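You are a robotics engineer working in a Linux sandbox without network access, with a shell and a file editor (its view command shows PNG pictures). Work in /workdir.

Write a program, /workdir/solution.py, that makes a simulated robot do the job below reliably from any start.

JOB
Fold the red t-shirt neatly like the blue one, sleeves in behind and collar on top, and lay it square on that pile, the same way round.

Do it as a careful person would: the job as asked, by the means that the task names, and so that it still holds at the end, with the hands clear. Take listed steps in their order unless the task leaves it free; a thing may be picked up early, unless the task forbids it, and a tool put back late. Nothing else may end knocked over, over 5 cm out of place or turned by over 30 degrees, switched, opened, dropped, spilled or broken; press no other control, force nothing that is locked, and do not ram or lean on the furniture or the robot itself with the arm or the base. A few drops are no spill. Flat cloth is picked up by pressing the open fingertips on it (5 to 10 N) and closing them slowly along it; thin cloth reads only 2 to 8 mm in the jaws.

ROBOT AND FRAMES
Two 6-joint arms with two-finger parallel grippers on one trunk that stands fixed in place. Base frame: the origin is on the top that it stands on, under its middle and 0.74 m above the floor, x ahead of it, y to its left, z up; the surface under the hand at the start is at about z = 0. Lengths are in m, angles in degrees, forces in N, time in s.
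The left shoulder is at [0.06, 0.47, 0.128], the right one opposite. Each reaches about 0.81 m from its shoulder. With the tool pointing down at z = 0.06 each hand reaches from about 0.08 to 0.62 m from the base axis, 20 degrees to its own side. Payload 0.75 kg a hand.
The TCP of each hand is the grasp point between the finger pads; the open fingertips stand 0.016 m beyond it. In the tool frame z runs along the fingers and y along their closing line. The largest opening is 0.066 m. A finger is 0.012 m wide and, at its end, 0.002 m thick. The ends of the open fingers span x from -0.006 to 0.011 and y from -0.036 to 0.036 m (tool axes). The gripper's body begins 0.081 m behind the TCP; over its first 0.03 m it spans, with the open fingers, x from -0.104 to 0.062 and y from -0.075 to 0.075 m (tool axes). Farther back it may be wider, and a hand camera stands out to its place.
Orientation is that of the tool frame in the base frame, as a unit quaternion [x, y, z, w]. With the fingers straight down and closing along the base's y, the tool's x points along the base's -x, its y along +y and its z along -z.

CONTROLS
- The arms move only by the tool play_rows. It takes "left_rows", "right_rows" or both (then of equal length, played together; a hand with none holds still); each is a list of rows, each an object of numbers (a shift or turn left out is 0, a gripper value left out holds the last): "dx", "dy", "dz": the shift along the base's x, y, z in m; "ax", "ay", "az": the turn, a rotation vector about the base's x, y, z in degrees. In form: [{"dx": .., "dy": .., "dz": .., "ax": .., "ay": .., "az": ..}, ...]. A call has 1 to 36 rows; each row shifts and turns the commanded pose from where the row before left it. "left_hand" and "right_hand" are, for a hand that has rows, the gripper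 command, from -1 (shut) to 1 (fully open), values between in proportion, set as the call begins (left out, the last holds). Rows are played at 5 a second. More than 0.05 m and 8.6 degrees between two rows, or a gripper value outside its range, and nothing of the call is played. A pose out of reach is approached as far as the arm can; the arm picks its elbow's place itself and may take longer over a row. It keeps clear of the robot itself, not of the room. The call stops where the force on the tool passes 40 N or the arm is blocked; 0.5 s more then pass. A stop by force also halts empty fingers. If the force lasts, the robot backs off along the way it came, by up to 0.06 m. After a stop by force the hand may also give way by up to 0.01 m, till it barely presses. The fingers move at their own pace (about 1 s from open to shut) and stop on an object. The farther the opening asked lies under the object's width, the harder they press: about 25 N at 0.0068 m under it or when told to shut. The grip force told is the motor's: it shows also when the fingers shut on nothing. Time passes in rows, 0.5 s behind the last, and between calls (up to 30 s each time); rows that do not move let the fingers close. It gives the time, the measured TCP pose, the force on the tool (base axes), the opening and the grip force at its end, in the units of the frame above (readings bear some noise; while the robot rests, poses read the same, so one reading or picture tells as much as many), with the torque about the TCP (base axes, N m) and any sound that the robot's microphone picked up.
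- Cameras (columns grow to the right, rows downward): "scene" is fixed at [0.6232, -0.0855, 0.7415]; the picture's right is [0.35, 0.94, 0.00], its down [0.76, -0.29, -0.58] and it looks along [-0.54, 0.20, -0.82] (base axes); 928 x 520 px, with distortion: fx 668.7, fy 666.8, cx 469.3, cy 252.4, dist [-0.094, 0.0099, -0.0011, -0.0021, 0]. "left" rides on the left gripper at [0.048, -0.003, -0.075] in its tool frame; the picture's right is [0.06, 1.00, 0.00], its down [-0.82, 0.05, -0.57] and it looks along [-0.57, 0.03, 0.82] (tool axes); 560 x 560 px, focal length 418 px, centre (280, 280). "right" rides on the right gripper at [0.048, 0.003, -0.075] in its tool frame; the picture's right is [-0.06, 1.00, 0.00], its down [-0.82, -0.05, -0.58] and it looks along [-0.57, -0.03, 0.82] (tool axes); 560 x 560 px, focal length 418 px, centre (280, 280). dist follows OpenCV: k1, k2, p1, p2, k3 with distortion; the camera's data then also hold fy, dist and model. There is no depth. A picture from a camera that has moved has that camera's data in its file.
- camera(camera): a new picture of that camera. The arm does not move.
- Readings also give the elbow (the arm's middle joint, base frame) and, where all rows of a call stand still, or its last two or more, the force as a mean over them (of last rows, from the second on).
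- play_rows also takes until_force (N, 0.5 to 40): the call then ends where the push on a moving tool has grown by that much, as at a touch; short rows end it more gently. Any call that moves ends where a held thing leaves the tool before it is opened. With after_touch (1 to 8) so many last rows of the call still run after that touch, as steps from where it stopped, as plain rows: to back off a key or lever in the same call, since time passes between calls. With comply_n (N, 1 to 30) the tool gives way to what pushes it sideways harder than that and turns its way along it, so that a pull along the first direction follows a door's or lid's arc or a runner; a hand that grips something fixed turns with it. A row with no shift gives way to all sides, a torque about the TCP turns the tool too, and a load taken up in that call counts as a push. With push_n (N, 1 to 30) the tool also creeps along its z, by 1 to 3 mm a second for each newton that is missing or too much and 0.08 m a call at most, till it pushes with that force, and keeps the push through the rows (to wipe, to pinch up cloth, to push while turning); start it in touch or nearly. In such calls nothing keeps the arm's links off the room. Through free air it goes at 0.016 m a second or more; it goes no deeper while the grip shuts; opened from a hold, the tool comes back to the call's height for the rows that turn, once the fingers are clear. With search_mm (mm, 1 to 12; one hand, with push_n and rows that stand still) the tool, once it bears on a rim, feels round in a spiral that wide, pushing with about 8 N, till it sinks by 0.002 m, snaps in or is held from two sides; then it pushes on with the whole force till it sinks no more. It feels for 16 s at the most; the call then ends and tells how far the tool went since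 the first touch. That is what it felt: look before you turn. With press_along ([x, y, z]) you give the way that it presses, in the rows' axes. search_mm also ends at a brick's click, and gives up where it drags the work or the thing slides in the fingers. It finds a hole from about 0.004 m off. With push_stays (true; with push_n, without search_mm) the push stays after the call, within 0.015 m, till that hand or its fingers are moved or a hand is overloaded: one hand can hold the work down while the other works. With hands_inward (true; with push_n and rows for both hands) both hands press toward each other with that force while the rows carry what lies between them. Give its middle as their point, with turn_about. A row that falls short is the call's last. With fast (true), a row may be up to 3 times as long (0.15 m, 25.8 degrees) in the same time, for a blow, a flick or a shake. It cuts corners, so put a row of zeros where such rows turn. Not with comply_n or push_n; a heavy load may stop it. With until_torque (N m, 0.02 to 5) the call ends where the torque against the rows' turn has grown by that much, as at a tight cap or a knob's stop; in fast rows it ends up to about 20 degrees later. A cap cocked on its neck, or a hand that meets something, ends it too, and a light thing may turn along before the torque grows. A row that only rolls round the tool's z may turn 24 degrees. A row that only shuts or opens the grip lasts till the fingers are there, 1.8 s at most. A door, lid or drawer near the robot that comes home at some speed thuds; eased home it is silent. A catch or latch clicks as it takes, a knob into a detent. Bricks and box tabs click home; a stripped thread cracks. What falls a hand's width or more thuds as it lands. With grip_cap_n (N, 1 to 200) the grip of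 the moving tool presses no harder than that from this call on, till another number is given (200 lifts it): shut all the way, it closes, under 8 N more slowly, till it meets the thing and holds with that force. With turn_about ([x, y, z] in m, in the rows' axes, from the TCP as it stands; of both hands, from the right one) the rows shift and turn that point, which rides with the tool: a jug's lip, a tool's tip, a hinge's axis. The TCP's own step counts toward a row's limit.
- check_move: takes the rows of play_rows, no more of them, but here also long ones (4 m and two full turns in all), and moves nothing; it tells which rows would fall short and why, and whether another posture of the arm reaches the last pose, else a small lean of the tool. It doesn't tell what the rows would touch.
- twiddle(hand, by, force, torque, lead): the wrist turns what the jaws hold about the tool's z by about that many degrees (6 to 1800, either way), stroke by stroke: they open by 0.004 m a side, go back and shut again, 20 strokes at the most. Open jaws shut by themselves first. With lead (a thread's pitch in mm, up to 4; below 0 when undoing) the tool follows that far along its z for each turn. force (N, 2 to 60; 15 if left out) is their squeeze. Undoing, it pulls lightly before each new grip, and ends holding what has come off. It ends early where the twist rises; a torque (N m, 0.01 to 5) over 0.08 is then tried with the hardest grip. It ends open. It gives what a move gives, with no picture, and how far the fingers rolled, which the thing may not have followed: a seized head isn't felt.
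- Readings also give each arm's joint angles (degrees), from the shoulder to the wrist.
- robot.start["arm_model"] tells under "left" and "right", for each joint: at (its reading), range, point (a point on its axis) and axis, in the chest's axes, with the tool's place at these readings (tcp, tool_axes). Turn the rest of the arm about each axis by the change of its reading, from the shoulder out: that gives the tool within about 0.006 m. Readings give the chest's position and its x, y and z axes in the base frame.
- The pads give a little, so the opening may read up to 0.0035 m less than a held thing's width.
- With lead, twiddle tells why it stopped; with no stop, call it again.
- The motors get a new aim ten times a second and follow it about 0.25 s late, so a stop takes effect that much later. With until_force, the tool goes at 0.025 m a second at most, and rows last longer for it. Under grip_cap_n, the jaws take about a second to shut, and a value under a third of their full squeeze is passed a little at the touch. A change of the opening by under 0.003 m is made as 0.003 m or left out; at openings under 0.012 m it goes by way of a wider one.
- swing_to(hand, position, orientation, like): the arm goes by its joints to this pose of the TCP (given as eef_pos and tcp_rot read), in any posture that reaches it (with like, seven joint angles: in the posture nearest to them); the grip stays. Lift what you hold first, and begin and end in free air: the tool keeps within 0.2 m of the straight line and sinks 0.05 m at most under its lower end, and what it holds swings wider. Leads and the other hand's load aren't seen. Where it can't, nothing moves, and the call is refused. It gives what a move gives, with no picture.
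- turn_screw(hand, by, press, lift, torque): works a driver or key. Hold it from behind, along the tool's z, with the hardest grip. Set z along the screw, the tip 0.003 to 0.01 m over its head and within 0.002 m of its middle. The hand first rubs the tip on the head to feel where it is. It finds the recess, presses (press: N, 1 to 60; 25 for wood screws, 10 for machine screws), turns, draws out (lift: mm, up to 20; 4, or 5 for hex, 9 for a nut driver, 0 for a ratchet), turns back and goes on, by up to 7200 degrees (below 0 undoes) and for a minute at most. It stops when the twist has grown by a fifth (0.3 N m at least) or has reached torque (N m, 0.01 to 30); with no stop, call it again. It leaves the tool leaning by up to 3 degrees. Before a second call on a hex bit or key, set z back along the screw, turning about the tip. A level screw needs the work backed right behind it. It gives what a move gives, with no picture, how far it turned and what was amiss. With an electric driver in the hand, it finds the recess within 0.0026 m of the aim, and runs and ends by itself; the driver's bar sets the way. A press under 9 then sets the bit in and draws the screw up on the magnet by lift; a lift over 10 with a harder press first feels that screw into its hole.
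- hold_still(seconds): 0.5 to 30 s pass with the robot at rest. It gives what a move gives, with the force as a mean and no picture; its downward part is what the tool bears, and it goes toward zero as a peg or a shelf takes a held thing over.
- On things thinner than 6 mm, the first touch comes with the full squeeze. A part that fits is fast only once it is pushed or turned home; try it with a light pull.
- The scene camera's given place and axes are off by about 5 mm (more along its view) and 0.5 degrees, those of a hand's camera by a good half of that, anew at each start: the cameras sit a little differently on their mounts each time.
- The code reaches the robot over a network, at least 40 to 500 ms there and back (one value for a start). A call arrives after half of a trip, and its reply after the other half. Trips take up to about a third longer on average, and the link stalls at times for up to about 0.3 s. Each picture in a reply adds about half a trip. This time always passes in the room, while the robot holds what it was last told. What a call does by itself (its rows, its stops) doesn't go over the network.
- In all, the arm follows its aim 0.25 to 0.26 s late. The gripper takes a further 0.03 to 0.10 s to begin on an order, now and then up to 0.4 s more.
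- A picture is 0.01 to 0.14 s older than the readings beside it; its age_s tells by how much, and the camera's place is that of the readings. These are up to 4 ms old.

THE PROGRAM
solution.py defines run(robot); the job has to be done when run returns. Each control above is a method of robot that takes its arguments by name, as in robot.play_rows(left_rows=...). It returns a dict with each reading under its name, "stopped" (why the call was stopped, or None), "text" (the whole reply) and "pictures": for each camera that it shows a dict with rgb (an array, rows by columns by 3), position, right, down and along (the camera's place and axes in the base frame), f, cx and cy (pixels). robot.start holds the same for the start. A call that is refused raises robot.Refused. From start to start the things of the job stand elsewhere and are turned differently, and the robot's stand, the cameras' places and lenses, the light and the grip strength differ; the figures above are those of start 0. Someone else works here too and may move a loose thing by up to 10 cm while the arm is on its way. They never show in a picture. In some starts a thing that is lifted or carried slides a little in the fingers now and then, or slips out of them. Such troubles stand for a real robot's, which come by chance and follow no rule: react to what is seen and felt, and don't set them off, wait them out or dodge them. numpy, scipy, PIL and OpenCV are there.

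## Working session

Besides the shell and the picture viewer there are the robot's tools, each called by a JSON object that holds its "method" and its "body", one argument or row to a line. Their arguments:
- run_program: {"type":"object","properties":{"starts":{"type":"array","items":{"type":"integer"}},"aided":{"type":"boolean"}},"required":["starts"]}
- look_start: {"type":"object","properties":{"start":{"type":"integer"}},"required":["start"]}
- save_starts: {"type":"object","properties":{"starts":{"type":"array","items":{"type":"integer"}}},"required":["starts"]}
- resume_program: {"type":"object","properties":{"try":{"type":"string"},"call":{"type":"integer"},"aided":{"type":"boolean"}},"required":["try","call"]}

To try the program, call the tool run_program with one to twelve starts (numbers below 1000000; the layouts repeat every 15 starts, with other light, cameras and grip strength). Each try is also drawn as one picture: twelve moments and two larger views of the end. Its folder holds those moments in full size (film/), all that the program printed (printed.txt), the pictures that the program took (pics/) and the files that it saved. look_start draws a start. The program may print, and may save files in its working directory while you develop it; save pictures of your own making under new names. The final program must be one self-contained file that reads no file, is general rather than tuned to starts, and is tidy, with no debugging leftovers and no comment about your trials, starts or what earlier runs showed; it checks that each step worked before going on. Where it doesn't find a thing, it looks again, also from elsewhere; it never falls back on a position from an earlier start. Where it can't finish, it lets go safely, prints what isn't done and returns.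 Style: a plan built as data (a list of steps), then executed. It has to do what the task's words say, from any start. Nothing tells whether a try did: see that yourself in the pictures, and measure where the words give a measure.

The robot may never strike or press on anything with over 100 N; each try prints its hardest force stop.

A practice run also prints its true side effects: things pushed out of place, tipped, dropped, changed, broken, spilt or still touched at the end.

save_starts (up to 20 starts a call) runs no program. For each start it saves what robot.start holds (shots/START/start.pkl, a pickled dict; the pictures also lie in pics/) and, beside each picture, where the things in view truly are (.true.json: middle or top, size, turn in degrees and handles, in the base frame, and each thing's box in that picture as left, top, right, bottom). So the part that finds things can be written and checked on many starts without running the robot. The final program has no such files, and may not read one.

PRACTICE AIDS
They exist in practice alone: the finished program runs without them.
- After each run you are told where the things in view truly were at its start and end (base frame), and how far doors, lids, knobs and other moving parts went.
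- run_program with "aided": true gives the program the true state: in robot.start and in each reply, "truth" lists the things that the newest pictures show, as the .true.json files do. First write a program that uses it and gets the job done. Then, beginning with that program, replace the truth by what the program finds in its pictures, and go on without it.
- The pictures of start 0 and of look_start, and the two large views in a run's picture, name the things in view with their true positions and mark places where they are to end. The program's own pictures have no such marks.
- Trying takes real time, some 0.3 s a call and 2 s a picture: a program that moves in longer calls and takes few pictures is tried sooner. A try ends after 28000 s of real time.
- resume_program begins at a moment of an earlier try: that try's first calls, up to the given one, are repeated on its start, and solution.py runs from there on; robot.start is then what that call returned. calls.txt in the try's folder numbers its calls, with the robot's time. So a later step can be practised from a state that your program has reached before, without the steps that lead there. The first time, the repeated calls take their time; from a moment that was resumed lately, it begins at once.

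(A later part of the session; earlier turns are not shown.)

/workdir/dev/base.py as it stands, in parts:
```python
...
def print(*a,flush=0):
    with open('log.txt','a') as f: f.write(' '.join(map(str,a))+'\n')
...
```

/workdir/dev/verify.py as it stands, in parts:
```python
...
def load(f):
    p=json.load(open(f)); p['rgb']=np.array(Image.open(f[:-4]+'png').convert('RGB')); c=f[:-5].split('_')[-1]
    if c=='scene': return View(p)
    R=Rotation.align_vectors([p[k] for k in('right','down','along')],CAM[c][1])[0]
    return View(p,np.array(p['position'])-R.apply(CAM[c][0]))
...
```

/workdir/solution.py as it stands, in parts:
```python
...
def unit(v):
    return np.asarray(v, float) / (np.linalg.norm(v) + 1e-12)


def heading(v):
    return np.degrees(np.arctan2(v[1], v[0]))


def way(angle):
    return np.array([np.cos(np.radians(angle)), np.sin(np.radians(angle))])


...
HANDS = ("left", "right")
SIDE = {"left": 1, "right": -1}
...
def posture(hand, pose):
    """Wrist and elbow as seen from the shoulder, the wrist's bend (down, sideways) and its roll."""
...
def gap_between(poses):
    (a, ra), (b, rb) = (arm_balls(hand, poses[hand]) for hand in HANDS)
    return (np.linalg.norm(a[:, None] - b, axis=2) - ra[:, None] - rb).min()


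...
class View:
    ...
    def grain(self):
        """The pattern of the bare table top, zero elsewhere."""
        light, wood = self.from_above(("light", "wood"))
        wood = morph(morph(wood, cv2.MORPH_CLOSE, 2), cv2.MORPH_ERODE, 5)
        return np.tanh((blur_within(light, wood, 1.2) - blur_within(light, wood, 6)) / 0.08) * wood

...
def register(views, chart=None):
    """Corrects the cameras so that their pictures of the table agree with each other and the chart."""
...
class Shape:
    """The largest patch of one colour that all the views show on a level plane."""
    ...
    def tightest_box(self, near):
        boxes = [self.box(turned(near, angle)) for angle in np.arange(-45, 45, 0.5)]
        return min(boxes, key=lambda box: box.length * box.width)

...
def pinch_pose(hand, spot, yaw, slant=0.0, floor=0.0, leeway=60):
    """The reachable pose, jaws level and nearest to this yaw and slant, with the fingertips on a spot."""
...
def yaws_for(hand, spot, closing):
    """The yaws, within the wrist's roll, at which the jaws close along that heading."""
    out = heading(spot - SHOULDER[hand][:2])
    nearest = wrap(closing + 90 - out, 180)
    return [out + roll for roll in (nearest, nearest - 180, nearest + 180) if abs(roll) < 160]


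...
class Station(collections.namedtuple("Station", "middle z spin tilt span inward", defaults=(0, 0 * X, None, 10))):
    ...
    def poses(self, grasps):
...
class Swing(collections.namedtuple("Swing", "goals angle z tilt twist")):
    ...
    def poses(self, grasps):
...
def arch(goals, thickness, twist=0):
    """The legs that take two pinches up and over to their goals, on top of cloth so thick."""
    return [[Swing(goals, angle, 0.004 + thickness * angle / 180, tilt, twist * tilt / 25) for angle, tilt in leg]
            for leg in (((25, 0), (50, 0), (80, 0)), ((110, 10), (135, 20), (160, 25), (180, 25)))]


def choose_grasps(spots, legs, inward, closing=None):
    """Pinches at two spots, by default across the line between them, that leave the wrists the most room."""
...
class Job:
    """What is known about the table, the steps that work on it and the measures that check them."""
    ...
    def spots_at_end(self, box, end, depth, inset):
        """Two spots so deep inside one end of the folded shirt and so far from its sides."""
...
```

View /workdir/pics/h3.png

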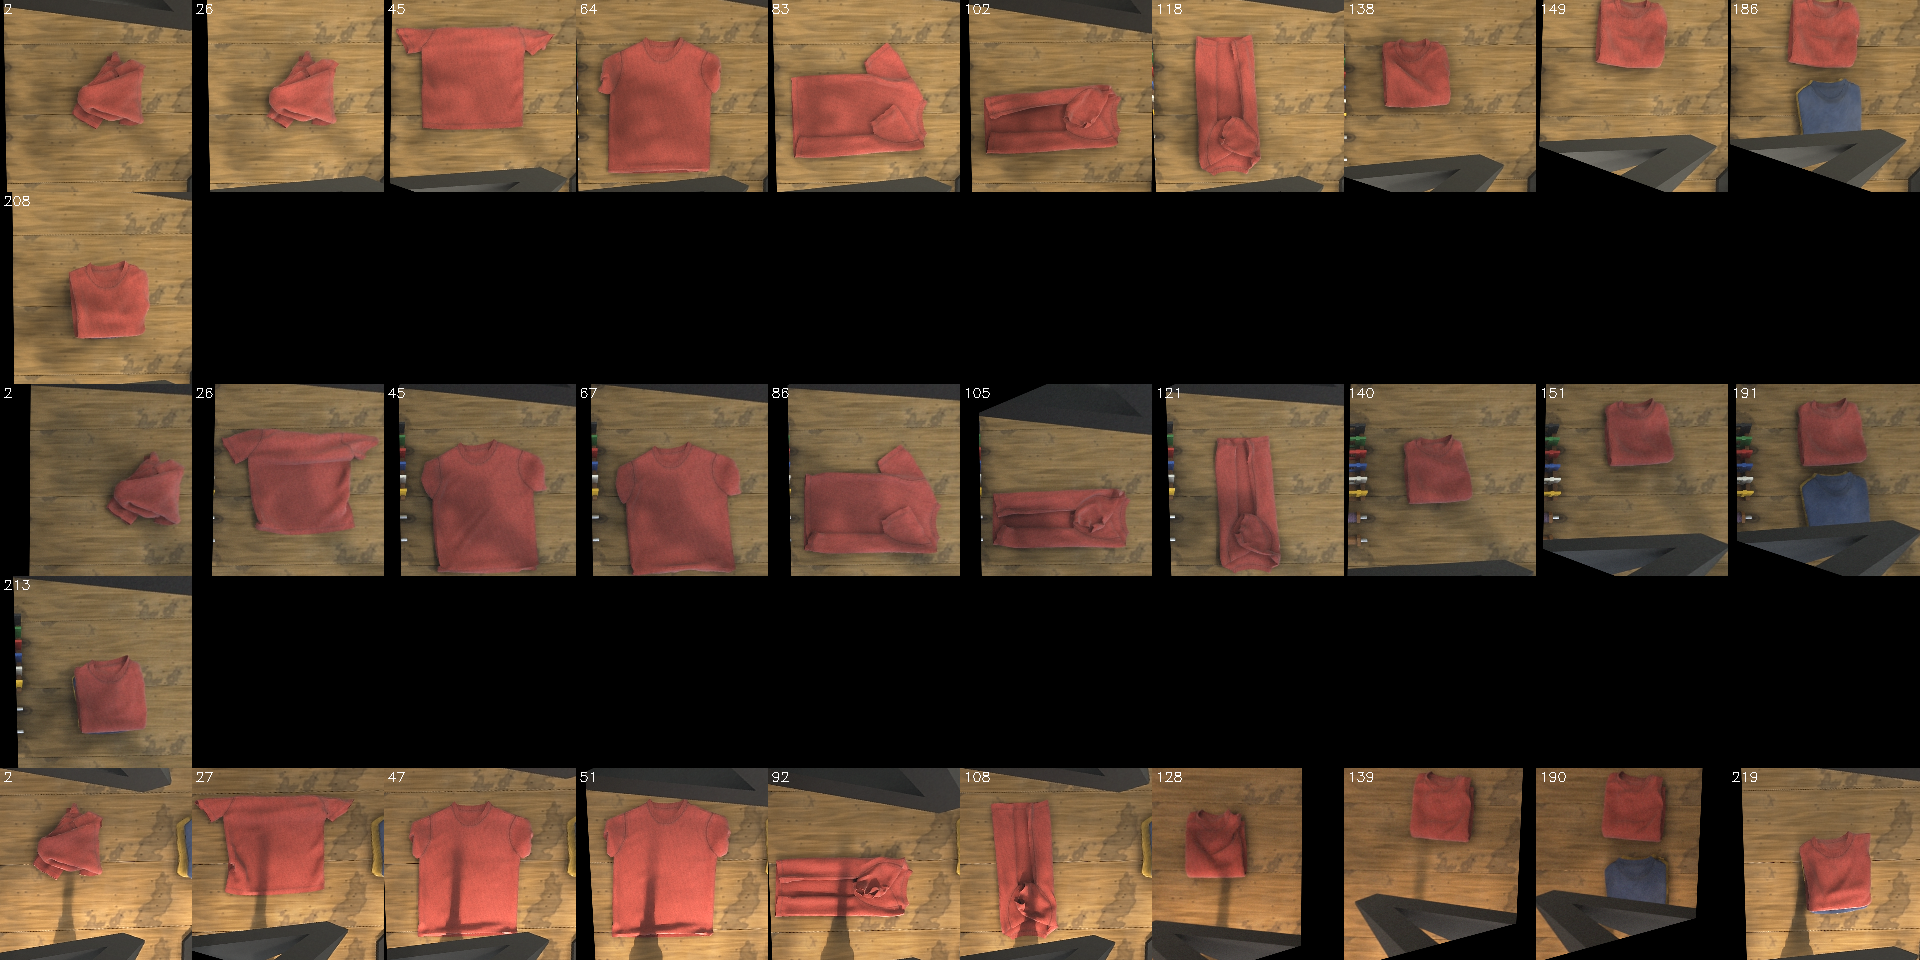

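```bash
cd /workdir; sed -n '686,716p' solution.py; sed -n 68,92p runs/032_start155/calls.txt | tr '\n' ';'; echo; cat dev/lib.py | head -20; grep -n "def edge\|def rim_from" -A16 solution.py; cd dev; python3 - <<'E'
from verify import *
import traceback
D='/workdir/runs/032_start155/pics/'
first=[load(D+f) for f in('002_left.json','003_right.json','004_scene.json')]; register(first)
G=np.array([v.grain() for v in first]); chart=(G.sum(0)/np.maximum(1,(G!=0).sum(0))).astype(np.float32)
for a,c,up in(('105_left.json','106_right.json',-X),('279_left.json','280_right.json',-X)):
    v=[load(D+a),load(D+c)]; print(register(v,chart)); S=Shape(v,'red',.01); box=S.tightest_box(up); print(box,S.whole)
    j=Job.__new__(Job); j.shirt=S; j.misses=0
    try:
        middle,down,length,_=box
        spots=j.spots_at_end(box,down,.018,.032); print(spots)
        hem=sum(j.spots_at_end(box,-down,.032,.03).values())/2
        goals={h:hem+SIDE[h]*(spots['left']-spots['right'])/2 for h in HANDS}; print(goals)
        print(choose_grasps(spots,arch(goals,.012),0,-down))
    except Exception: traceback.print_exc()
E
```

```text
def arch(goals, thickness, twist=0):
    """The legs that take two pinches up and over to their goals, on top of cloth so thick."""
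    return [[Swing(goals, angle, 0.004 + thickness * angle / 180, tilt, twist * tilt / 25) for angle, tilt in leg]
            for leg in (((25, 0), (50, 0), (80, 0)), ((110, 10), (135, 20), (160, 25), (180, 25)))]


def choose_grasps(spots, legs, inward, closing=None):
    """Pinches at two spots, by default across the line between them, that leave the wrists the most room."""
    along = unit(spots["left"] - spots["right"])
    closing = heading(along) + 90 if closing is None else heading(closing)
    options = []
    for yaws in itertools.product(*(yaws_for(hand, spots[hand], closing) for hand in HANDS)):
        for lean in range(inward, 46, 3):
            grasps = {hand: pinch_pose(hand, spots[hand], yaw, -SIDE[hand] * lean * (along @ way(yaw)))
                      for hand, yaw in zip(HANDS, yaws)}
            if gap_between(grasps) > 0.015:
                route = [grasps] + [at.poses(grasps) for leg in legs for at in leg]
                rolls = np.abs([[posture(hand, poses[hand])[3] for hand in HANDS] for poses in route]).max(0)
                if rolls.max() < 185:
                    options.append((rolls.sum() + 20 * np.maximum(rolls - 155, 0).sum() + 3 * lean, grasps))
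                break
    expect(options, "there is no room for both hands")
    return min(options, key=lambda option: option[0])[1]


def between_hands(a, b):
    """Two spots, each given to the hand on its side."""
    return dict(zip(HANDS, sorted((a, b), key=lambda spot: -spot[1])))

68 146.6 s camera;69 147.0 s camera;70 154.1 s play_rows;71 155.7 s play_rows;72 155.9 s camera;73 156.4 s camera;74 158.0 s play_rows;75 159.3 s play_rows;76 160.7 s play_rows;77 162.7 s play_rows;78 164.9 s play_rows;79 166.9 s play_rows;80 168.9 s play_rows;81 173.1 s play_rows;82 173.4 s camera;83 173.8 s camera;84 176.2 s play_rows;85 177.2 s play_rows;86 180.2 s play_rows;87 184.2 s play_rows;88 185.6 s play_rows;89 185.9 s camera;90 187.4 s play_rows;91 188.8 s play_rows;92 190.3 s play_rows;
import glob,pickle,sys,time,json
for _f in sorted(glob.glob('/workdir/src/*.py')): exec(compile(open(_f).read(),_f,'exec'))
np.set_printoptions(precision=3,suppress=True,linewidth=170)
def loadview(f):
    r=pickle.load(open(f,'rb')); c,p=list(r['pictures'].items())[0]
    v=View(p) if c=='scene' else View(p,r['last'][c+'_eef_pos'],r['last'][c+'_width'])
    v.truth={t['name']:t for t in r.get('truth') or []}; v.name=f.split('shot_')[1][:-4]; v.last=r['last']; v.cam=c
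    return v
def startviews(s):
    S=pickle.load(open(f'/workdir/shots/{s}/start.pkl','rb'))
    return {c:View(p) if c=='scene' else View(p,S[c+'_eef_pos'],S[c+'_width']) for c,p in S['pictures'].items()}
def show(ims,cols,labels=None,flip=True,scale=1):
    o=[]
    for k,i in enumerate(ims):
        i=np.clip(i,0,255).astype(np.uint8)
        if i.ndim==2: i=np.dstack([i]*3)
        i=np.ascontiguousarray(i[::-1,::-1] if flip else i)
        if scale!=1: i=cv2.resize(i,None,fx=scale,fy=scale,interpolation=cv2.INTER_AREA if scale<1 else cv2.INTER_CUBIC)
        if labels: cv2.putText(i,labels[k],(3,13),0,.45,(255,255,255),1)
        o.append(i)
378:    def rim_from(self, start, direction):
379-        """Where a ray from inside last leaves the shape."""
380-        ray = start + np.arange(0, 0.5, 0.001)[:, None] * direction
381-        return ray[max(np.flatnonzero(TABLE.sample(self.mask, ray)), default=0)]
382-
383:    def edge(self, start, outward, half_length):
384-        """A straight stretch of the outline: its middle, outward normal and unevenness."""
385-        across = turned(outward, 90)
386-        stations = np.linspace(-half_length, half_length, 25)
387-        depth = np.array([(self.rim_from(start + across * s, outward) - start) @ outward for s in stations])
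388-        slope = np.sort((depth[12:] - depth[:13]) / half_length)[2:-2].mean()
389-        level = depth - slope * stations
390-        return start + outward * np.median(level), unit(outward - slope * across), np.ptp(level)
391-
392-    def inside_tip(self, tip, depth):
393-        """The point that lies so far inside a tip of the outline."""
394-        cells = TABLE.xy[self.mask]
395-        return tip + depth * unit(cells[np.linalg.norm(cells - tip, axis=1) < 0.035].mean(0) - tip)
396-
397-    def box(self, up, margin=0.0):
398-        local = turned(self.outline, -heading(up))
399-        size = np.ptp(local, axis=0) + TABLE.cell + 2 * margin
[204, 129]
Box(middle=array([ 0.321, -0.12 ]), up=array([-1.   , -0.017]), length=np.float64(0.38996568947709187), width=np.float64(0.1705531319051918)) True
{'left': array([ 0.152, -0.068]), 'right': array([ 0.154, -0.18 ])}
{'left': array([ 0.48 , -0.058]), 'right': array([ 0.482, -0.17 ])}
[206, 137]
Box(middle=array([ 0.323, -0.12 ]), up=array([-0.999, -0.052]), length=np.float64(0.3836943188334963), width=np.float64(0.17133134779377945)) True
{'left': array([ 0.151, -0.074]), 'right': array([ 0.157, -0.185])}
{'left': array([ 0.47 , -0.049]), 'right': array([ 0.476, -0.161])}
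{'left': array([  0.151,  -0.074,   0.   , -87.   ,   1.099, -20.971]), 'right': array([  0.157,  -0.185,   0.   , -87.   ,  -0.942,  17.975])}Traceback (most recent call last):
  File "<stdin>", line 14, in <module>
  File "/workdir/src/e_carry.py", line 56, in choose_grasps
    expect(options, "there is no room for both hands")
    ~~~~~~^^^^^^^^^^^^^^^^^^^^^^^^^^^^^^^^^^^^^^^^^^^^
  File "/workdir/src/a_geometry.py", line 22, in expect
    raise kind(complaint)
lib.Trouble: there is no room for both hands
```

```bash
cd /workdir; grep -n "^def yaws_for" -A8 solution.py; cd dev; python3 - <<'E'
from lib import *
spots={'left':np.array([.152,-.068]),'right':np.array([.154,-.18])}; goals={'left':np.array([.48,-.058]),'right':np.array([.482,-.17])}
legs=arch(goals,.012); along=unit(spots['left']-spots['right']); closing=heading(np.array([1,.017]))
for yaws in itertools.product(*(yaws_for(h,spots[h],closing) for h in HANDS)):
    for lean in range(0,46,3):
        g={h:pinch_pose(h,spots[h],y,-SIDE[h]*lean*(along@way(y))) for h,y in zip(HANDS,yaws)}
        if gap_between(g)>.015:
            route=[g]+[at.poses(g) for leg in legs for at in leg]
            print(np.round(yaws),lean,np.abs([[posture(h,p[h])[3] for h in HANDS] for p in route]).max(0)); break
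    else: print(np.round(yaws),'hands too close')
E
cd ..; cmp solution.py final_v3.py && python3 -m py_compile solution.py && echo ok; grep -n "open(\|pickle\|imwrite\|truth" solution.py
```

```text
456:def yaws_for(hand, spot, closing):
457-    """The yaws, within the wrist's roll, at which the jaws close along that heading."""
458-    out = heading(spot - SHOULDER[hand][:2])
459-    nearest = wrap(closing + 90 - out, 180)
460-    return [out + roll for roll in (nearest, nearest - 180, nearest + 180) if abs(roll) < 160]
461-
462-
463-def view_pose(hand, target, squint, both):
464-    """A high pose whose camera, which looks so far beside its aim, sees the target between the open fingers."""
[-89.  91.] hands too close
ok
```

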